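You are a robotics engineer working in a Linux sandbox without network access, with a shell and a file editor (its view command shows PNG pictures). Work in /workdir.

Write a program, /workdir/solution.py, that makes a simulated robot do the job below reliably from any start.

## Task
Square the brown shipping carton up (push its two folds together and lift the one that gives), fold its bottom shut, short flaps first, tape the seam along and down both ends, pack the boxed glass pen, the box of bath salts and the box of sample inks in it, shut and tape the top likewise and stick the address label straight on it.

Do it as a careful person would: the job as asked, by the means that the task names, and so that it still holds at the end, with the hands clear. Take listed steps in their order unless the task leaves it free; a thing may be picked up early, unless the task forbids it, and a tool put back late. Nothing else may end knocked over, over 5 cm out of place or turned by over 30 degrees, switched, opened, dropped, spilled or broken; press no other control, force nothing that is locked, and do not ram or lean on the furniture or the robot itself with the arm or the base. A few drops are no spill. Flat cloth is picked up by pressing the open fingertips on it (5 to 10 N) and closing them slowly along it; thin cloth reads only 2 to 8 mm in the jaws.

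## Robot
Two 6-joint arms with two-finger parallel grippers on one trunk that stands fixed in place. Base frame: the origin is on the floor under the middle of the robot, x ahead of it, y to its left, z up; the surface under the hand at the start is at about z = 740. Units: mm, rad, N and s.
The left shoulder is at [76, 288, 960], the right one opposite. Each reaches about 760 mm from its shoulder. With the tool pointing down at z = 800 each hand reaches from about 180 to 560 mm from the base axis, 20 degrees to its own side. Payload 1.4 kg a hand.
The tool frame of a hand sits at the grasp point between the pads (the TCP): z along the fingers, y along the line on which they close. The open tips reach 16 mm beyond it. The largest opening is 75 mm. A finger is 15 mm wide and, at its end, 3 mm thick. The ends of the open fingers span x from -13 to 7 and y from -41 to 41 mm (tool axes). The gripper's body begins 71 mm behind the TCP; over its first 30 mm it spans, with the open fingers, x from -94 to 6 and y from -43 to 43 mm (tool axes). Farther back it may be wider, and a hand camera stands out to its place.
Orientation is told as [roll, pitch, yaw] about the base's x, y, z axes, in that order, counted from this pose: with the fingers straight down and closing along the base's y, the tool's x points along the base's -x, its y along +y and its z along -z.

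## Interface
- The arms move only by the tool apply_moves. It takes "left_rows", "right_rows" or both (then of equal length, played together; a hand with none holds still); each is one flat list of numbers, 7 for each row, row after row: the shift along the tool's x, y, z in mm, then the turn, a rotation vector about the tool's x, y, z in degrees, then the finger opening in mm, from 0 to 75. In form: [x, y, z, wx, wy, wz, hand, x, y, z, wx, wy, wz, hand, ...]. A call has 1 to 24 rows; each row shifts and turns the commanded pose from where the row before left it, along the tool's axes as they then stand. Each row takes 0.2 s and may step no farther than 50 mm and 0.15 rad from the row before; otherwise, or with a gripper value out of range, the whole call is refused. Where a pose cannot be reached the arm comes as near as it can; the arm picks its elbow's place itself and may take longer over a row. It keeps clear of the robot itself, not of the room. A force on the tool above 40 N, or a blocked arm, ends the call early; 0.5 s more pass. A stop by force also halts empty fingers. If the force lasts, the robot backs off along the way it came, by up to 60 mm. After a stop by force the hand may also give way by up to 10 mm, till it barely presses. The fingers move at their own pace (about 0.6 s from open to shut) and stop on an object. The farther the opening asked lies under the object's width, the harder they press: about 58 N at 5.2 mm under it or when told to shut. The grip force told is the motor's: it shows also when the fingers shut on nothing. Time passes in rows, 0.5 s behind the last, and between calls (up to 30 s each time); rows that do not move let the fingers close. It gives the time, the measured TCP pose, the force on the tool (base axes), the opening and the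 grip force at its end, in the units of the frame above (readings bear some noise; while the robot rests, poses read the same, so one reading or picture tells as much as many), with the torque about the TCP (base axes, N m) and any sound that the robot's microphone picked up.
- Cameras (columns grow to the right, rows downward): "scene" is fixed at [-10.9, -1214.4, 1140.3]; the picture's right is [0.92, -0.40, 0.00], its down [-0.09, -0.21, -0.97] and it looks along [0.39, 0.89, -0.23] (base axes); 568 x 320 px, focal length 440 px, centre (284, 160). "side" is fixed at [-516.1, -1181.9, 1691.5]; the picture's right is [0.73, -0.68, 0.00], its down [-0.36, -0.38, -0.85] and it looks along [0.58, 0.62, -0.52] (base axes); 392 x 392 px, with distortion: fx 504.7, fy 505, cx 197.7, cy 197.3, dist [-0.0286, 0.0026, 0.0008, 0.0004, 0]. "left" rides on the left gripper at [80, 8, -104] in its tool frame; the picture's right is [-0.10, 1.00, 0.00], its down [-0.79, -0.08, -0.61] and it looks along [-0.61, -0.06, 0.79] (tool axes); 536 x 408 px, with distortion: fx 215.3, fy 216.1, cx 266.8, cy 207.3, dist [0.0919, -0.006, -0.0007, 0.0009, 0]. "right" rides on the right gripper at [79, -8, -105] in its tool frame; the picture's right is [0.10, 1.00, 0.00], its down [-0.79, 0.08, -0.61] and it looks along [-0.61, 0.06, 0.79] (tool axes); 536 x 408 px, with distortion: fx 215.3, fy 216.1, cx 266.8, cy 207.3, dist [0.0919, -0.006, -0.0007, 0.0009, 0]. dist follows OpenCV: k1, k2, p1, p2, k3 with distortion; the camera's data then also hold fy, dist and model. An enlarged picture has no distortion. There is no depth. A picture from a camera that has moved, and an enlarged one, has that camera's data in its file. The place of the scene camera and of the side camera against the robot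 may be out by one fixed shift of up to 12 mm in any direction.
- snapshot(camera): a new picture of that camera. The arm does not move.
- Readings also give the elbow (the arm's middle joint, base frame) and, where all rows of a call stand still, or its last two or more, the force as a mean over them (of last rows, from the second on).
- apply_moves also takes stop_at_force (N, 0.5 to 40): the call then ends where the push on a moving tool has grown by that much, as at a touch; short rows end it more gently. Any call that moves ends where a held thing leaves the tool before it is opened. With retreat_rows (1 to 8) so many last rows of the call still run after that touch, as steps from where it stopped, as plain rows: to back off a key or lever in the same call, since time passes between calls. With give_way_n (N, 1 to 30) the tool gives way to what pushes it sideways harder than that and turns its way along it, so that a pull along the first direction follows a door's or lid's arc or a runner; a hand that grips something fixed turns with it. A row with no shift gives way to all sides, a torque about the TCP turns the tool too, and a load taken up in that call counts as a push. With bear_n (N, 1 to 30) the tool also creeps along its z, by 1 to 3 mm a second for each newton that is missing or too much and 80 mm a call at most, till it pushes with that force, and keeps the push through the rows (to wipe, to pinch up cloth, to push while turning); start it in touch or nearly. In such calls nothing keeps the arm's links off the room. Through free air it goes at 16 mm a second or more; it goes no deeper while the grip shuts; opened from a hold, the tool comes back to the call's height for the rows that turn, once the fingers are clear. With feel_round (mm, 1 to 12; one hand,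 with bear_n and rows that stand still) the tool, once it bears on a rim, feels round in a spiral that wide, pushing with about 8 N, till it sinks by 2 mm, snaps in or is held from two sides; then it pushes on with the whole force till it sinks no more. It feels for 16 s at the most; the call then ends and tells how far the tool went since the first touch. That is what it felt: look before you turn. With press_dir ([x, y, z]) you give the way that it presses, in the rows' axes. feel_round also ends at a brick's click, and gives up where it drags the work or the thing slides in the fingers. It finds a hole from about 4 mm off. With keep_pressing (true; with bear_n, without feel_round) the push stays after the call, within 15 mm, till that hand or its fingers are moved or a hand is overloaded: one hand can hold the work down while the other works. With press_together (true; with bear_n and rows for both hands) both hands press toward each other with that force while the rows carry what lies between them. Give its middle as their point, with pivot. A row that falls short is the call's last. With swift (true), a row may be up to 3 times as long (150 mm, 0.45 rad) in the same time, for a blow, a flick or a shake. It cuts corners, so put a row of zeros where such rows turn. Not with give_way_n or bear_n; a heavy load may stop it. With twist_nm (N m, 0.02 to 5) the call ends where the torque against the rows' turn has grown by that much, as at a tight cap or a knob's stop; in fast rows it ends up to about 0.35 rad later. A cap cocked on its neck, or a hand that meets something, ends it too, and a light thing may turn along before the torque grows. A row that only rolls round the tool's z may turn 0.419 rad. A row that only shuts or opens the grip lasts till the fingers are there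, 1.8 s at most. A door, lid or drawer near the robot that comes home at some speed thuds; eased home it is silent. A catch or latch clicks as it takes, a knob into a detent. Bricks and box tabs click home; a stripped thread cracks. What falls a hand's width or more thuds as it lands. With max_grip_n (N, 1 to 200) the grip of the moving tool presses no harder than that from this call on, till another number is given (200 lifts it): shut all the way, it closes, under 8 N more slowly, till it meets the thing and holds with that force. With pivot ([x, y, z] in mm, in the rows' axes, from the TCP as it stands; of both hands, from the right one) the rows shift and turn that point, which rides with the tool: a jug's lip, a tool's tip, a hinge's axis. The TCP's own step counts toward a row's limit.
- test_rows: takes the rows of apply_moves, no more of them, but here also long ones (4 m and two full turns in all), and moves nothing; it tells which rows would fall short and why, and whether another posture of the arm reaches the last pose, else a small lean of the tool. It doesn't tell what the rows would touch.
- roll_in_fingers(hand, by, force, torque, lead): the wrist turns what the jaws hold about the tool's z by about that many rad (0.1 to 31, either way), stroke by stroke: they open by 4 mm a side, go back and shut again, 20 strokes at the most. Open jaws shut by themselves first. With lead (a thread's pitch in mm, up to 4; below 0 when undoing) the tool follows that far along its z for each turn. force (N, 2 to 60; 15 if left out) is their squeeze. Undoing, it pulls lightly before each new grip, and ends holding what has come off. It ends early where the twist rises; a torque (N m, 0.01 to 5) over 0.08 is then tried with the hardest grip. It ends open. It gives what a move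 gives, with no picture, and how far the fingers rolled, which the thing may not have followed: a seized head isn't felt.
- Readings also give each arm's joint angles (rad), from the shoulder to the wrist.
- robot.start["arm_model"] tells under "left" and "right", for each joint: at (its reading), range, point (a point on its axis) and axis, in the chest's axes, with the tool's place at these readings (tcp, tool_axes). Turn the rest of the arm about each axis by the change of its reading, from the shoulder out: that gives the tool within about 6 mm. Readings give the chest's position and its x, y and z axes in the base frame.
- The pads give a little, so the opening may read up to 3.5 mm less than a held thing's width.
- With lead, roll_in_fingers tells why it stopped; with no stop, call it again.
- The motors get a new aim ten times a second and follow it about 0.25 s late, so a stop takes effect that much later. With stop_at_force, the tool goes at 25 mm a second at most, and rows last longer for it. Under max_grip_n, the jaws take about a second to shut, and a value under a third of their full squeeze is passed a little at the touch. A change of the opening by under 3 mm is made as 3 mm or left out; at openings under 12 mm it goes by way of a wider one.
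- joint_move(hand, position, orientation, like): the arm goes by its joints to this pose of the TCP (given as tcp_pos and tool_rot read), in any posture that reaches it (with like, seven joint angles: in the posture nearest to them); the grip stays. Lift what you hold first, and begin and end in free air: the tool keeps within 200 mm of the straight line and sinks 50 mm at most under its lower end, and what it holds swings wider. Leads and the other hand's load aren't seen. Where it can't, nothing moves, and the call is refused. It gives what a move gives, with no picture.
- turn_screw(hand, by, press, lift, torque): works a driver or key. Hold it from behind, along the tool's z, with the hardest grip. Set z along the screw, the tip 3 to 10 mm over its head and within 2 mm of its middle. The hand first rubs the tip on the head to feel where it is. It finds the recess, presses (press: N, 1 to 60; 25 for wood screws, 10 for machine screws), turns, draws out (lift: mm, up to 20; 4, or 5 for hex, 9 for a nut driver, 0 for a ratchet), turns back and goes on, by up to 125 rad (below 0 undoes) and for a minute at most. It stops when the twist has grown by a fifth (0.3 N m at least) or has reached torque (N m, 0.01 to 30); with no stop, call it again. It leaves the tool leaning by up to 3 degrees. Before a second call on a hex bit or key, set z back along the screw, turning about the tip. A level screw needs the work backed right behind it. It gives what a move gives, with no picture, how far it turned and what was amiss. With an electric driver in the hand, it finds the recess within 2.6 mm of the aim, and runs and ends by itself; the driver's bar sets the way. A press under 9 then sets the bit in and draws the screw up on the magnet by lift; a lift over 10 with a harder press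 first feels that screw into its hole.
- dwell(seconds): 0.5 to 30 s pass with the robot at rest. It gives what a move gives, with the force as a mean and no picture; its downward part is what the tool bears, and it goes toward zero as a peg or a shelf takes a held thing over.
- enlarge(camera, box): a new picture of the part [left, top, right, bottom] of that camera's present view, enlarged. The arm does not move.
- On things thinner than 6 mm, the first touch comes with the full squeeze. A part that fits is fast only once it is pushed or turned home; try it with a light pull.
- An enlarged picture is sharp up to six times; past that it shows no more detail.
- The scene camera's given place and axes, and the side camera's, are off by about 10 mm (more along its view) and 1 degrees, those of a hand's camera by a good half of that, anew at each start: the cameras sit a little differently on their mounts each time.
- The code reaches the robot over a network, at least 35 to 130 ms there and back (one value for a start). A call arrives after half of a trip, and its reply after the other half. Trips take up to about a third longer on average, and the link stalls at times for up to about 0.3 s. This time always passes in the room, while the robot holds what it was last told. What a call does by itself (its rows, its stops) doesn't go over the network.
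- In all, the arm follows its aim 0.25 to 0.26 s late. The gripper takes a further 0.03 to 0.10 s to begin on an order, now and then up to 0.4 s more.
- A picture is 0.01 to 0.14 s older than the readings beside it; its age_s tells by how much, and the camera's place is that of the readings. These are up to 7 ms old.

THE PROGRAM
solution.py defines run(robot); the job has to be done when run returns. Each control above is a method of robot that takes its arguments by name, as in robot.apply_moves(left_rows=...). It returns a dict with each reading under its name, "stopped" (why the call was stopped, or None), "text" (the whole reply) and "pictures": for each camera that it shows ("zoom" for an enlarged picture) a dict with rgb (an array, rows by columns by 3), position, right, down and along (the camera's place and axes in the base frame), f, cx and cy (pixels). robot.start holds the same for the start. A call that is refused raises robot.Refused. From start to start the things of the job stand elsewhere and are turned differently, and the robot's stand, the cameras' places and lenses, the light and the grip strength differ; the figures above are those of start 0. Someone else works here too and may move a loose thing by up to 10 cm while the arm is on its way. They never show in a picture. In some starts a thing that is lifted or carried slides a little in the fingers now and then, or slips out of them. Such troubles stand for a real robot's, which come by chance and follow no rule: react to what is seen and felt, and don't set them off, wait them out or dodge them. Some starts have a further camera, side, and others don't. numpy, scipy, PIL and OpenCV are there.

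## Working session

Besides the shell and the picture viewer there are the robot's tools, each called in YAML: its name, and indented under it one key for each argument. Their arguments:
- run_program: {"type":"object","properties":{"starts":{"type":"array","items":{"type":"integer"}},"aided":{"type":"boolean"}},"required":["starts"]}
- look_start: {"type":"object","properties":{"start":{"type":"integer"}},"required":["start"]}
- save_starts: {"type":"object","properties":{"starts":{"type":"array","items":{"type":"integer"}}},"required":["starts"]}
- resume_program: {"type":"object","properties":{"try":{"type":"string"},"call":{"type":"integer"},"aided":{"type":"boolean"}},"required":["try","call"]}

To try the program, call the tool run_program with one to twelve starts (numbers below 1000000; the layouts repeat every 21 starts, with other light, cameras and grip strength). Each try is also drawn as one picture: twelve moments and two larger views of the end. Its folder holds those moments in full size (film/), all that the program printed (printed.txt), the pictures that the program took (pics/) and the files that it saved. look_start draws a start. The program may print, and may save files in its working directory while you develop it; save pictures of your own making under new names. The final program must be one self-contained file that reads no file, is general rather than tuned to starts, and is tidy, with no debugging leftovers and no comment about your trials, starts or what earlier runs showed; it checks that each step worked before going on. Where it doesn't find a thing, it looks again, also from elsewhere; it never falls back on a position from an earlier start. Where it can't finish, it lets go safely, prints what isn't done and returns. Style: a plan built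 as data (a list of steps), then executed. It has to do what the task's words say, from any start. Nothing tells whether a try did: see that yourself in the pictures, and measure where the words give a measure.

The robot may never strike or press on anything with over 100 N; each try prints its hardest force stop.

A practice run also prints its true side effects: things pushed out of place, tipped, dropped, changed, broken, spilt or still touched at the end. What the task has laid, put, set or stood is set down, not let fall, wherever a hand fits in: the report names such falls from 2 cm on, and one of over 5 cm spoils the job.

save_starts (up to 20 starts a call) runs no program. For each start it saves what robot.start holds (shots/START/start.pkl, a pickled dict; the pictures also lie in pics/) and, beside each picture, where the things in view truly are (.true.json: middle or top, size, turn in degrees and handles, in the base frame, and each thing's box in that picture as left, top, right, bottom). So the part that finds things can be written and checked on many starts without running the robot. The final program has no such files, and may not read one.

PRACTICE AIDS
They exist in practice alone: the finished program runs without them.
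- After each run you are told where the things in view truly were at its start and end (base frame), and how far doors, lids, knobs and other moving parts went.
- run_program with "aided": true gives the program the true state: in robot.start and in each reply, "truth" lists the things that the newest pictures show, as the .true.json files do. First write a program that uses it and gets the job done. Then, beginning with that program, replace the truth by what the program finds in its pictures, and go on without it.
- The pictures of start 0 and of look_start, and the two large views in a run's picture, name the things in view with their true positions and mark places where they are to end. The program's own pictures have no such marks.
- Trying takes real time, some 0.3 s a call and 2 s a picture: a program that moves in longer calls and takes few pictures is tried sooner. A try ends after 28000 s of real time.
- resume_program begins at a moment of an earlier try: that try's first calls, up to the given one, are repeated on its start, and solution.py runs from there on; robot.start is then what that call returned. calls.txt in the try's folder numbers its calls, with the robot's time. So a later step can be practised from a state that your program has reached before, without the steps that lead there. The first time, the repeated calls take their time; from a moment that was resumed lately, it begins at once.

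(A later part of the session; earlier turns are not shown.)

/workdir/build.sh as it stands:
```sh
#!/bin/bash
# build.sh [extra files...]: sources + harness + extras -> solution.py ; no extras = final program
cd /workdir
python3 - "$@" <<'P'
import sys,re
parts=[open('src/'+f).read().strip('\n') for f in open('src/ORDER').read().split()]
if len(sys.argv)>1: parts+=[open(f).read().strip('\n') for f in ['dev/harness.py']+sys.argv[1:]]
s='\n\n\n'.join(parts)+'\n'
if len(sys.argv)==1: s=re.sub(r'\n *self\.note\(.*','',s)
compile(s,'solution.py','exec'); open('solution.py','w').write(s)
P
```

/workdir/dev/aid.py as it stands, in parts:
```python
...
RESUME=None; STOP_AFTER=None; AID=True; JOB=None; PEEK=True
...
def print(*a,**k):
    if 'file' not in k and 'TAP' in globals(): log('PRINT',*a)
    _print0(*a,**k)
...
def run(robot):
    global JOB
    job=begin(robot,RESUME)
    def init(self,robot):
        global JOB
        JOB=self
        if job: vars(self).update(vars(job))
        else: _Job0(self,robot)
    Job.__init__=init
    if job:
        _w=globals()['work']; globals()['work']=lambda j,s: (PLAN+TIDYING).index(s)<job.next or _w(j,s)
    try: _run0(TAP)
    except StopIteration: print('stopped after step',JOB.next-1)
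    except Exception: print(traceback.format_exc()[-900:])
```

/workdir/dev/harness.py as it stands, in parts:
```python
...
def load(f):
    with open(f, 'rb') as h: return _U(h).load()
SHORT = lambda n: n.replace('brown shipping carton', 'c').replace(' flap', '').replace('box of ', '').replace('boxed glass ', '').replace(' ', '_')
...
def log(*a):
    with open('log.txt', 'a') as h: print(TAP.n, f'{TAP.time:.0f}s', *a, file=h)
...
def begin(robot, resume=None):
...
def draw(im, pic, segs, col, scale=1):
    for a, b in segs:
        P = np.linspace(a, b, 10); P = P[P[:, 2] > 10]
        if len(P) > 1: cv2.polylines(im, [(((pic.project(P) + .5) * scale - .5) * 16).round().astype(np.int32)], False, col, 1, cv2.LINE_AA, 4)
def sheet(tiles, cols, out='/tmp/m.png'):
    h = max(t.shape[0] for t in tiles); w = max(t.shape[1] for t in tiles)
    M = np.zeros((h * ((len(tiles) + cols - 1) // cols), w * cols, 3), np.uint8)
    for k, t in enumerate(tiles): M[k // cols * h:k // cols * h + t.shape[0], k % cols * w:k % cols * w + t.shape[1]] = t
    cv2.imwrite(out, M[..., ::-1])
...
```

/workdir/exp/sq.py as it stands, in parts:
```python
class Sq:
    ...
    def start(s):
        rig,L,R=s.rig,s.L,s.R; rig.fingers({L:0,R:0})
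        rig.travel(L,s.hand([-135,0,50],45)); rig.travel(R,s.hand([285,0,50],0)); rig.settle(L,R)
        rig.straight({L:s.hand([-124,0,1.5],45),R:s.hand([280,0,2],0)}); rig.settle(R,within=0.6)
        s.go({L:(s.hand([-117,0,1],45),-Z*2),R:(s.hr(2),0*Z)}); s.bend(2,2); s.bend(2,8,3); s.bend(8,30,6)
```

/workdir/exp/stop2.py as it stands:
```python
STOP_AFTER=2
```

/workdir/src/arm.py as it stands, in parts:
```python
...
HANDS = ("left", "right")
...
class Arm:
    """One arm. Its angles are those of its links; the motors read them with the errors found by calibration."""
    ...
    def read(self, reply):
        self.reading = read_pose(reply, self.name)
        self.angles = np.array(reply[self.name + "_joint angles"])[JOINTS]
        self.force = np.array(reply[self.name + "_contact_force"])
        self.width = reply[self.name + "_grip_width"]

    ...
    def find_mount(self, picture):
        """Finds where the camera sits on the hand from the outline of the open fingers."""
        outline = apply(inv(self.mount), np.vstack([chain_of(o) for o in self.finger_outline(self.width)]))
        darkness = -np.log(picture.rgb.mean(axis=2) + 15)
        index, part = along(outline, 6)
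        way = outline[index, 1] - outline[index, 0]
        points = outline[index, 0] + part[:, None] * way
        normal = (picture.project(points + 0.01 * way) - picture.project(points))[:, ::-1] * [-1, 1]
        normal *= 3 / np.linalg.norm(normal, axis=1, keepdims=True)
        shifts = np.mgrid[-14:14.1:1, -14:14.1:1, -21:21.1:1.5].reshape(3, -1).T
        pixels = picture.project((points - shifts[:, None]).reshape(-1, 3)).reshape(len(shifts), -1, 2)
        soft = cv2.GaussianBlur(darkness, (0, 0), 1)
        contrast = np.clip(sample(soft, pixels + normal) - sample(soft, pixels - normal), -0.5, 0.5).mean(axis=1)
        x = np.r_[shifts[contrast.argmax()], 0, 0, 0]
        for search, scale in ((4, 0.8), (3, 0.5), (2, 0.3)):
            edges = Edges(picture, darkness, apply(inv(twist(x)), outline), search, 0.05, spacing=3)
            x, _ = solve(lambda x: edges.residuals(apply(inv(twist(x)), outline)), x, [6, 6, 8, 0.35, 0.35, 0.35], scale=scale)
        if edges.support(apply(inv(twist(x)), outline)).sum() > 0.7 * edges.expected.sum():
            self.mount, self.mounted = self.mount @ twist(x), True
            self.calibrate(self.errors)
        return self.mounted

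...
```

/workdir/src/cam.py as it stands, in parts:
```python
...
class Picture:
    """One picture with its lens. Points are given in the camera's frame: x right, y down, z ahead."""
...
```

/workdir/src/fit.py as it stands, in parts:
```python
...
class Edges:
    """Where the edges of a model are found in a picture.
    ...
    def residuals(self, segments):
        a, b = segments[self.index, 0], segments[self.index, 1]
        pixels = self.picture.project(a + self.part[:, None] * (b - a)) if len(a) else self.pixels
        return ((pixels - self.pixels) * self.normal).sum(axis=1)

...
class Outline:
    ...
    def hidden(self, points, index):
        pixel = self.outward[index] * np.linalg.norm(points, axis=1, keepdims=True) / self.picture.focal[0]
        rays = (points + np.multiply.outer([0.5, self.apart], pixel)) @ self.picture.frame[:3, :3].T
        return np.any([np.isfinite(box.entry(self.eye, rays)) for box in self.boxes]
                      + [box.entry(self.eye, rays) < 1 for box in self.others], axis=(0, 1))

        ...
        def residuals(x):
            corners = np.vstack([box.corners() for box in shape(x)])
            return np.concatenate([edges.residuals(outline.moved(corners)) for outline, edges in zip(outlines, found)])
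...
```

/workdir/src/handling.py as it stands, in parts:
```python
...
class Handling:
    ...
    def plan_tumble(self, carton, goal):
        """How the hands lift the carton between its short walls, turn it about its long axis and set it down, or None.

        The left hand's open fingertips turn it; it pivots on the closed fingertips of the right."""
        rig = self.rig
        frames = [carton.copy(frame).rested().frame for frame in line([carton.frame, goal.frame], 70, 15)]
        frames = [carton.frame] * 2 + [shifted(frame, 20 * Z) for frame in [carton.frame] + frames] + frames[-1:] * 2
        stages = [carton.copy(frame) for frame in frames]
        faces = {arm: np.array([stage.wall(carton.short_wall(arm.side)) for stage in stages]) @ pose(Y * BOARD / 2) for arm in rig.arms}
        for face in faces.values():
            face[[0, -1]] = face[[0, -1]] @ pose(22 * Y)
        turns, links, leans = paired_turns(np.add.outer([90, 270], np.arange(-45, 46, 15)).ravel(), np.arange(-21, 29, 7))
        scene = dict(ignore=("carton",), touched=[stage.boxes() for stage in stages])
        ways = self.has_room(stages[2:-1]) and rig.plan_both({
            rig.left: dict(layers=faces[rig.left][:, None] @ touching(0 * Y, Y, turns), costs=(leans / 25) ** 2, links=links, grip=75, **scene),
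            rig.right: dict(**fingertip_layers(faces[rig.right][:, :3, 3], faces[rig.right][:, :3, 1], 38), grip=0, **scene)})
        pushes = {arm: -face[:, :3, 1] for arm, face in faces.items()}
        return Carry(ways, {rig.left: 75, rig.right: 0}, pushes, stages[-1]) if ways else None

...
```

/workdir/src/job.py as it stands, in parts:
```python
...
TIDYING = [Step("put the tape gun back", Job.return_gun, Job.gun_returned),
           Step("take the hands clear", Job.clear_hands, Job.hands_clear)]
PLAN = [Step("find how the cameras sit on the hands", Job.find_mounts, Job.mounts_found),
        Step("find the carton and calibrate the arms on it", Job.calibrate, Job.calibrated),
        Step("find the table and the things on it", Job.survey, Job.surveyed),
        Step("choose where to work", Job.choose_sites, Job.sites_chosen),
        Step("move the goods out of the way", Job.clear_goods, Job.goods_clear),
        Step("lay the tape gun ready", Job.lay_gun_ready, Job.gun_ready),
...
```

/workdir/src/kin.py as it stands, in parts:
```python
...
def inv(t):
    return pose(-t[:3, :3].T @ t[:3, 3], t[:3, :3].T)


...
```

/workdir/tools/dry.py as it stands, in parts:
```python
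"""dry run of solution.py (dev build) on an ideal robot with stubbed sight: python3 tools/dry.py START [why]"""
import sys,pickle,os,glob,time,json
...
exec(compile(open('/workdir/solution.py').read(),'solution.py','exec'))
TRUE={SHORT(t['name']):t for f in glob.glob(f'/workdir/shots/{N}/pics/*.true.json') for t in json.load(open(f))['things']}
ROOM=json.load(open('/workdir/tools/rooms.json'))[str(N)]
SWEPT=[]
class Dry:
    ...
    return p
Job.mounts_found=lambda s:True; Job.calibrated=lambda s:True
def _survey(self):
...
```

```bash
cd /workdir && for s in 0 1 2 3 4; do echo "== $s"; grep -E "search|table|BAD|PRINT|>>|end" runs/057_start$s/log.txt | cut -c1-130 | sed 's/  */ /g' | grep -v "end True cpu[0-9]$"; done; echo; cat runs/057_start5/log.txt | cut -c1-200; cat runs/057_start5/trace.txt | cut -c1-120 | head -8
```

```text
== 0
39 74s STEP 2 find the table and the things on it
47 83s search label [521.2 79.1] 14
47 83s search tape gun [ 411.2 -620.8] 8
47 83s search pen [227.2 70.3] 99
47 83s search bath salts [364.6 160.6] 136
47 83s search inks [403.6 34.8] 30
47 83s PRINT stopped after step 2
== 1
42 91s STEP 2 find the table and the things on it
51 110s search label [653.5 3.2] 7
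51 110s search tape gun [ 473.1 -648.8] 14
51 110s search pen [425.4 168.6] 96
51 110s search bath salts [549.9 156.5] 105
51 110s search inks [440.7 -65.1] 170
51 110s PRINT stopped after step 2
== 2
42 91s STEP 2 find the table and the things on it
50 102s search label [494.2 59.2] -10
50 102s search tape gun [ 395.6 -606.9] -2
50 102s search pen [240.2 49.8] 90
50 102s search bath salts [369.8 178.1] 27
50 102s search inks [392.3 67.4] 24
50 102s PRINT stopped after step 2
== 3
46 101s STEP 2 find the table and the things on it
55 120s search label [659. 139.6] -9
55 120s search tape gun [ 516.1 -524.7] 1
55 120s search pen [350.8 197.4] 98
55 120s search bath salts [452.6 253. ] 111
55 120s search inks [540.1 220.2] 92
55 120s PRINT stopped after step 2
== 4
43 83s STEP 2 find the table and the things on it
51 95s search label [572.7 78.9] 6
51 95s search tape gun [ 541.1 -552.7] 28
51 95s search pen [307.4 121.7] 74
51 95s search bath salts [468.6 229.4] 167
51 95s search inks [429.8 100.9] 20
51 95s PRINT stopped after step 2

0 0s STEP 0 find how the cameras sit on the hands
22 11s   end False cpu3
22 11s PRINT stopped after step 0
1 0s +0.5 find_mounts>_look_saved>look | l [267  60 938] e[0. 0. 0.] 0.0d L0.0 F[0 1 0] w75 
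2 2s +0.8 scan>watch>travel | l [303 -21 997] e[-1.6  1.  -1.1] 0.3d L0.0 F[-8  5 -5] w75 
3 0s +0.6 watch>_look_saved>look | l [303 -21 997] e[-1.6  1.  -1.1] 0.3d L0.0 F[-8  5 -5] w75 
4 0s +0.7 find_mounts>_look_saved>look | r [ 293 -157  970] e[0. 0. 0.] 0.0d L0.0 F[ 0  0 -1] w75 
5 3s +0.7 scan>watch>travel | r [ 261 -177 1016] e[-0.8 -1.3  0.6] 0.4d L0.0 F[2 2 3] w75 
6 0s +0.5 watch>_look_saved>look | r [ 261 -177 1016] e[-0.8 -1.3  0.6] 0.4d L0.0 F[2 2 3] w75 
7 0s +0.5 find_mounts>_look_saved>look | l [304 -22 996] e[-0.9  0.4 -1.6] 0.2d L0.0 F[-5  1 -2] w75 
8 5s +0.7 scan>watch>travel | l [300 -28 962] e[-0.3 -0.6  0.1] 0.2d L0.0 F[ 5 -4  1] w75 
```

```bash
cd /workdir && python3 - <<'E'
s=open('dev/aid.py').read()
s=s.replace("    job=begin(robot,RESUME)\n","    job=begin(robot,RESUME)\n    for steps in (PLAN,TIDYING): steps[:]=[s._replace(do=getattr(Job,s.do.__name__),done=getattr(Job,s.done.__name__)) for s in steps]\n")
open('dev/aid.py','w').write(s)
E
cat tools/lib.py; cat > /tmp/fm.py <<'E'
exec(open('/workdir/tools/lib.py').read())
import pickle,glob
src=open('/workdir/src/arm.py').read()
tiles=[]
for N in range(20):
    st=pickle.load(open(f'/workdir/shots/{N}/start.pkl','rb')); out=[]
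    for name in HANDS:
        a=Arm(name,st); p=Picture(st['pictures'][name]); m0=a.mount
        rec={}
        _sup=Edges.support
        def sup(self,seg,within=1.0):
            r=_sup(self,seg,within); rec['share']=r.sum()/self.expected.sum(); rec['seg']=seg; rec['per']=(r,self.expected); return r
        Edges.support=sup; ok=a.find_mount(p); Edges.support=_sup
        out.append(f"{name[0]} {ok} {rec['share']:.2f} {(inv(m0)@a.mount)[:3,3]}")
        if N==5:
            im=cv2.resize(p.rgb.astype(np.uint8),None,fx=2,fy=2); draw(im,p,rec['seg'],(255,0,0),2); tiles.append(im[380:,:])
    print(N,*out)
sheet(tiles,1)
E
python3 /tmp/fm.py
```

```text
import pickle,sys,glob,json,os
for _f in open('/workdir/src/ORDER').read().split(): exec(compile(open('/workdir/src/'+_f).read(),_f,'exec'))
exec(open('/workdir/dev/harness.py').read())
class FakeRobot:
    class Refused(Exception): pass
    def __init__(s,n): s.start=pickle.load(open(f'/workdir/shots/{n}/start.pkl','rb'))
def truth_of(n):
    return {SHORT(t['name']):t for f in glob.glob(f'/workdir/shots/{n}/pics/*.true.json') for t in json.load(open(f))['things']}
def carton_of(t):
    if 'c' in t: return flat(*t['c']['centre'][:2],t['c']['yaw'])
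    w=t.get('c_back_wall') or t['c_right_wall']; yaw=heading(-np.array(w['axis']))-90
    T=flat(*w['pivot'][:2],yaw); return T@pose([-265 if 'c_back_wall' in t else -115,0,0])
exec(open('/workdir/exp/common.py').read())
0 l True 0.86 [-4.3  7.5  1.5] r True 0.88 [-3.5  4.7  8.7]
1 l True 0.83 [-2.2  4.2 -1.7] r True 0.85 [-6.9 -4.8 -6.9]
2 l True 0.84 [ -0.5  -0.8 -12.9] r True 0.82 [-1.2  0.2  3.8]
3 l True 0.88 [ 2.9 -0.1 -6.4] r True 0.83 [7.6 2.  4.7]
4 l True 0.85 [0.3 1.2 7.5] r True 0.85 [-3.7  4.5  5.1]
5 l True 0.83 [-1.1  0.2 -4.1] r True 0.85 [-2.5 -1.2  4.4]
6 l True 0.86 [ -3.    0.2 -11.2] r True 0.80 [-3.4  0.5  3.9]
7 l True 0.84 [-3.1 -2.9 -8.4] r True 0.86 [ 9.5  1.7 -2.7]
8 l True 0.89 [2.7 4.3 7.7] r True 0.85 [-5.  -0.1  4.7]
9 l True 0.72 [-7.4 -1.  -9.6] r True 0.79 [-0.4 -1.9  2.1]
10 l False 0.61 [0. 0. 0.] r True 0.85 [ 0.   3.3 -0.2]
11 l True 0.84 [ 1.8 -1.7 -1.6] r True 0.74 [4.5 0.9 1.6]
12 l True 0.87 [ 3.1  3.7 -1.1] r True 0.84 [-2.6  4.3  1.3]
13 l True 0.82 [  2.8   2.7 -11.2] r True 0.84 [ 4.7 -2.4 -5.1]
14 l True 0.89 [-5.7  1.7 -2.9] r True 0.79 [ 1.3 -1.3  4.1]
15 l True 0.78 [-5.5 -2.2  9.2] r True 0.87 [1.5 2.2 4.1]
16 l True 0.85 [-0.5  3.3 -0.5] r True 0.84 [-4.  -5.1 -3.4]
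17 l True 0.80 [ 1.   5.4 16.5] r True 0.79 [-3.9 -0.6 13.1]
18 l True 0.85 [-0.1 -4.2 -0.1] r True 0.81 [0.7 0.8 9. ]
19 l True 0.83 [-4.6  5.1 -3.7] r True 0.88 [ 0.6  3.6 -5.2]
```

```bash
cd /workdir && cat > /tmp/fm.py <<'E'
exec(open('/workdir/tools/lib.py').read())
tiles=[]
def test(N,name,p,show):
    st=pickle.load(open(f'/workdir/shots/{N}/start.pkl','rb'))
    a=Arm(name,st); m0=a.mount
    rec={}
    _sup=Edges.support
    def sup(self,seg,within=1.0):
        r=_sup(self,seg,within); rec['share']=r.sum()/self.expected.sum(); rec['seg']=seg; rec['per']=(r,self.expected); return r
    Edges.support=sup; ok=a.find_mount(p); Edges.support=_sup
    print(N,f"{name[0]} {ok} {rec['share']:.2f} {(inv(m0)@a.mount)[:3,3]}", rec['per'][0] if show else '', rec['per'][1] if show else '')
    if show:
        im=cv2.resize(p.rgb.astype(np.uint8),None,fx=1.3,fy=1.3); draw(im,p,rec['seg'],(255,0,0),1.3); tiles.append(im[250:,:])
for k,f in enumerate(sorted(glob.glob('runs/057_start5/looks/*.pkl'))[:6]):
    p=load(f); test(5,p.arm,p,k in (0,2))
st=pickle.load(open(f'/workdir/shots/10/start.pkl','rb')); test(10,'left',Picture(st['pictures']['left']),True)
st=pickle.load(open(f'/workdir/shots/5/start.pkl','rb')); test(5,'left',Picture(st['pictures']['left']),True)
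sheet(tiles,2)
E
python3 /tmp/fm.py
```

```text
5 l False nan [0. 0. 0.] [0 0 0 0 0 0 0 0 0 0 0 0 0 0 0 0 0 0 0 0 0 0 0 0] [0 0 0 0 0 0 0 0 0 0 0 0 0 0 0 0 0 0 0 0 0 0 0 0]
5 l False nan [0. 0. 0.]  
5 r False 0.38 [0. 0. 0.] [0 0 0 0 0 0 0 0 0 0 0 0 0 0 0 0 0 0 0 0 0 0 0 5] [7 1 0 0 0 0 0 0 0 0 0 0 0 0 0 0 0 0 0 0 0 0 0 5]
5 r False nan [0. 0. 0.]  
5 l False nan [0. 0. 0.]  
5 l False nan [0. 0. 0.]  
10 l False 0.61 [0. 0. 0.] [0 3 0 0 1 6 4 4 4 1 2 8 1 0 2 4 0 4 6 1 0 2 7 7] [ 7  7  3  3  2  6  4  4  4  2  4 10 10  2  2  4  4  4  6  2  3  3  7  7]
5 l True 0.83 [-1.1  0.2 -4.1] [ 7  7  1  3  2  6  4  4  4  1  2 10  0  2  2  4  4  4  6  2  3  3  7  3] [ 7  7  3  3  2  6  4  4  4  2  4 10 10  2  2  4  4  4  6  2  3  3  7  7]/tmp/fm.py:9: RuntimeWarning: invalid value encountered in scalar divide
  r=_sup(self,seg,within); rec['share']=r.sum()/self.expected.sum(); rec['seg']=seg; rec['per']=(r,self.expected); return r
```

View /tmp/m.png

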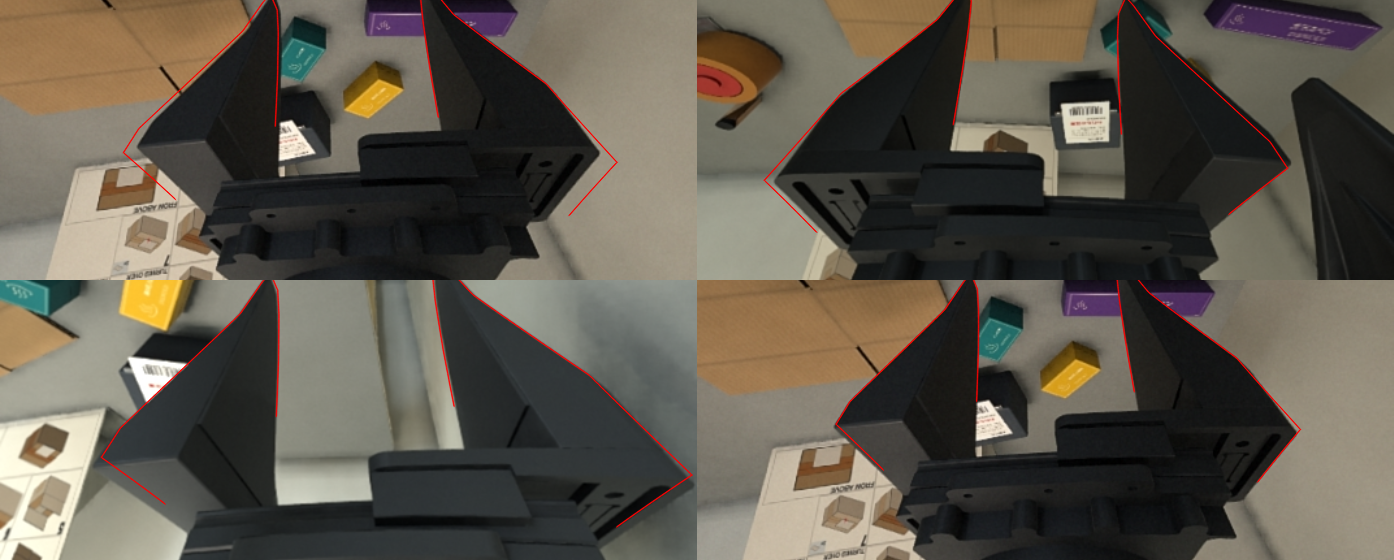

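```bash
cd /workdir && python3 - <<'E'
s=open('src/arm.py').read()
s=s.replace("""        darkness = -np.log(picture.rgb.mean(axis=2) + 15)
""","""        darkness, picture.hidden[:] = -np.log(picture.rgb.mean(axis=2) + 15), False
""")
open('src/arm.py','w').write(s)
E
cat > /tmp/fm.py <<'E'
exec(open('/workdir/tools/lib.py').read())
src=open('/workdir/src/arm.py').read()
res={}
for tag,rep in (('log',None),('lin',"-picture.rgb.mean(axis=2)/70")):
    if rep: exec(src.replace("-np.log(picture.rgb.mean(axis=2) + 15)",rep))
    for N in range(20):
        st=pickle.load(open(f'/workdir/shots/{N}/start.pkl','rb'))
        for name in HANDS:
            a=Arm(name,st); p=Picture(st['pictures'][name]); m0=a.mount; rec={}
            _sup=Edges.support
            def sup(self,seg,within=1.0):
                r=_sup(self,seg,within); rec['share']=r.sum()/self.expected.sum(); rec['rms']=np.median(np.abs(self.residuals(seg))); return r*9
            Edges.support=sup; ok=a.find_mount(p); Edges.support=_sup
            res.setdefault(tag,[]).append([rec['share'],rec['rms'],*(inv(m0)@a.mount)[:3,3]])
    r=np.array(res[tag]); print(tag,'share',np.percentile(r[:,0],[0,10,50]).round(2).tolist(),'med res',np.percentile(r[:,1],[50,90,100]).round(2).tolist(),'mean',r[:,2:].mean(0),'sd',r[:,2:].std(0))
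d=np.array(res['log'])-res['lin']; print(d[:,2:].mean(0),d[:,2:].std(0),np.abs(d[:,2:]).max(0))
E
python3 /tmp/fm.py
```

```text
log share [0.61, 0.79, 0.84] med res [0.16, 0.25, 0.5] mean [-0.8  0.9  0.6] sd [3.7 2.9 6.8]
lin share [0.78, 0.81, 0.85] med res [0.13, 0.18, 0.28] mean [-0.8  1.   0.7] sd [3.8 2.9 7. ]
[ 0.  -0.  -0.1] [0.2 0.1 0.4] [0.5 0.4 1.4]
```

```bash
cd /workdir && python3 - <<'E'
s=open('src/arm.py').read()
s=s.replace("-np.log(picture.rgb.mean(axis=2) + 15), False","-picture.rgb.mean(axis=2) / 70, False").replace("> 0.7 * edges.expected.sum():\n            self.mount","> 0.65 * edges.expected.sum():\n            self.mount")
open('src/arm.py','w').write(s)
s=open('tools/dry.py').read()
a=s.index("TRUE={SHORT"); b=s.index("SWEPT=[]")
s=s[:a]+"RESUME=max(f for f in glob.glob('/workdir/runs/*/ck_*_s3.pkl') if int(f.split('_start')[1].split('/')[0])%21==N)[14:]; STOP_AFTER=int(os.environ.get('STOP',99))\n"+s[b:]
s=s.replace("open(f'/workdir/shots/{n}/start.pkl','rb')","open(f'/workdir/shots/0/start.pkl','rb')")
a=s.index("Job.mounts_found="); b=s.index("RNG=")
s=s[:a]+s[b:]
open('tools/dry.py','w').write(s)
E
./build.sh dev/aid.py exp/stop2.py && (timeout 500 python3 tools/dry.py 4 why 2>&1 | tail -20); cut -c1-170 /tmp/dry/4/log.txt | tail -40
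```

```text
stand the carton upright: the hands cannot turn the carton over
stand the carton upright: the hands cannot turn the carton over
stand the carton upright: the hands cannot turn the carton over
stand the carton upright: the hands cannot turn the carton over
stopped after step 13
4 dry: robot s 507 cpu s 35
322 502s   no plan left 12 layers: no chain
322 502s   no plan left 12 layers: no chain
322 502s   no plan left 12 layers: no chain
322 502s   no plan left 12 layers: no chain
322 502s   no plan left 12 layers: no chain
322 502s   no plan left 12 layers: no chain
322 502s   no plan left 12 layers: no chain
322 502s   no plan left 12 layers: no chain
322 502s PRINT stand the carton upright: the hands cannot turn the carton over
324 503s   no plan left 12 layers: no chain
324 503s   no plan left 12 layers: no chain
324 503s   no plan left 12 layers: no chain
324 503s   no plan left 12 layers: no chain
324 503s   no plan left 12 layers: no chain
324 503s   no plan left 12 layers: no chain
324 503s   no plan left 12 layers: no chain
324 503s   no plan left 12 layers: no chain
324 503s   no plan left 12 layers: no chain
324 503s   no plan left 12 layers: no chain
324 503s   no plan left 12 layers: no chain
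324 503s   no plan left 12 layers: no chain
324 503s   no plan left 12 layers: no chain
324 503s PRINT stand the carton upright: the hands cannot turn the carton over
326 505s   no plan left 12 layers: no chain
326 505s   no plan left 12 layers: no chain
326 505s   no plan left 12 layers: no chain
326 505s   no plan left 12 layers: no chain
326 505s   no plan left 12 layers: no chain
326 505s   no plan left 12 layers: no chain
326 505s   no plan left 12 layers: no chain
326 505s   no plan left 12 layers: no chain
326 505s   no plan left 12 layers: no chain
326 505s   no plan left 12 layers: no chain
326 505s   no plan left 12 layers: no chain
326 505s   no plan left 12 layers: no chain
326 505s   no plan left 12 layers: no chain
326 505s PRINT stand the carton upright: the hands cannot turn the carton over
328 507s   end False cpu8
328 507s PRINT stopped after step 13
328 507s PRINT 4 dry: robot s 507 cpu s 35
```

```bash
cd /workdir && grep -v "no plan\|end True" /tmp/dry/4/log.txt | cut -c1-150 | sed 's/  */ /g' | head -48
```

```text
51 0s STEP 3 choose where to work
51 0s sites {1: [435, -165, 3], -1: [430, -170, 3], 0: [410, -200, -5]}
51 0s STEP 4 move the goods out of the way
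51 0s take left pen [307.4 121.7] 74 tool z [0.0, 0.0, -1.0]
59 13s put [330. 325.] 90
64 20s take left inks [429.8 100.9] 20 tool z [0.16, 0.06, -0.98]
71 32s put [540. 350.] 90
76 40s STEP 5 lay the tape gun ready
76 40s take right tape gun [ 541.1 -552.7] 28 tool z [0.44, 0.24, -0.87]
84 54s put [ 330. -710.] -132
90 65s STEP 6 slide the flat carton to its site
94 74s seen [370.1, -218.0, 16.3] up0.00 c2.0 [0,0,0,0] [0,0,0,0]
102 89s poor view left 0.84 ((290, 400), (40, 75))
104 90s poor view right 0.91 ((290, 400), (40, 75))
104 90s seen [406.1, -281.2, -5.0] up0.00 c2.0 [0,0,0,0] [0,0,0,0]
104 90s STEP 7 push the carton's folds together
120 134s seen [407.4, -237.5, -7.4] up0.00 c65.0 [0,0,0,0] [0,0,0,0]
120 134s STEP 8 square the carton
134 175s poor view left 0.94 ((290, 400), (40, 75))
136 177s seen [413.0, -201.3, -5.1] up0.00 c93.0 [0,0,0,0] [0,0,0,0]
136 177s STEP 9 stand the carton bottom up
146 206s poor view left 0.92 ((290, 400), (40, 75))
148 211s seen [431.3, -168.0, 0.8] up-1.00 c93.0 [0,0,0,0] [0,0,0,0]
148 211s STEP 10 fold the short flaps of the bottom
190 264s poor view right 0.94 ((290, 400), (40, 75))
190 264s seen [440.3, -175.6, 2.4] up-1.00 c93.0 [0,89,0,89] [0,0,0,0]
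190 264s STEP 11 fold the long flaps of the bottom
200 289s poor view right 0.94 ((290, 400), (40, 75))
200 289s seen [428.7, -173.5, 39.0] up-1.00 c93.0 [0,89,0,89] [0,0,0,0]
233 333s seen [426.0, -172.0, 38.9] up-1.00 c93.0 [54,89,54,89] [0,0,0,0]
233 333s STEP 12 tape the bottom
233 333s take right tape gun [ 330. -710.] -132 tool z [-0.14, -0.15, -0.98]
278 411s put [ 330. -710.] -132
289 431s poor view right 0.88 ((290, 400), (40, 75))
289 431s seen [431.9, -179.3, 38.8] up-1.00 c93.0 [90,90,90,90] [0,0,0,0]
293 434s taped False
293 434s STEP 13 stand the carton upright
301 452s poor view left 0.93 ((290, 400), (40, 75))
303 457s poor view right 0.9 ((290, 400), (40, 75))
303 457s seen [426.4, -166.9, -0.2] up-1.00 c93.0 [90,90,90,90] [0,0,0,0]
320 500s seen [433.6, -164.2, 0.8] up0.00 c93.0 [90,90,90,90] [0,0,0,0]
320 500s PRINT stand the carton upright: the hands cannot turn the carton over
322 502s PRINT stand the carton upright: the hands cannot turn the carton over
324 503s PRINT stand the carton upright: the hands cannot turn the carton over
326 505s PRINT stand the carton upright: the hands cannot turn the carton over
328 507s end False cpu8
328 507s PRINT stopped after step 13
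328 507s PRINT 4 dry: robot s 507 cpu s 35
```

```bash
cd /workdir && sed -i 's/paired_turns(np.add.outer(\[90, 270\], np.arange(-45, 46, 15)).ravel(), np.arange(-21, 29, 7))/paired_turns(np.arange(0, 360, 15), np.arange(-21, 29, 7))/' src/handling.py && ./build.sh dev/aid.py exp/stop2.py && cat > tools/dr.sh <<'E'
#!/bin/bash
# dr.sh N... : dry runs, two at a time, short report
cd /workdir
printf "%s\n" "$@" | xargs -P 2 -I{} sh -c 'timeout 280 python3 tools/dry.py {} why > /tmp/dry_{}.txt 2>&1'
for n in "$@"; do echo "[$n] $(grep -o "sites .*" /tmp/dry/$n/log.txt)"; uniq /tmp/dry_$n.txt | tail -${T:-5} | cut -c1-170; done
E
chmod +x tools/dr.sh; tools/dr.sh 4 0 1 2 3
```

```text
[4] sites {1: [435, -165, 3], -1: [430, -170, 3], 0: [410, -200, -5]}
stick the label on: the left arm cannot follow its way
Done.
4 dry: robot s 1020 cpu s 51
[0] 
[1] sites {1: [435, -165, 3], -1: [430, -170, 3], 0: [410, -200, -5]}
slide the flat carton to its site: the hands cannot slide the carton
stopped after step 6
1 dry: robot s 86 cpu s 12
[2] 
[3] sites {1: [435, -165, 3], -1: [430, -170, 3], 0: [410, -200, -5]}
Done.
3 dry: robot s 1047 cpu s 48
```

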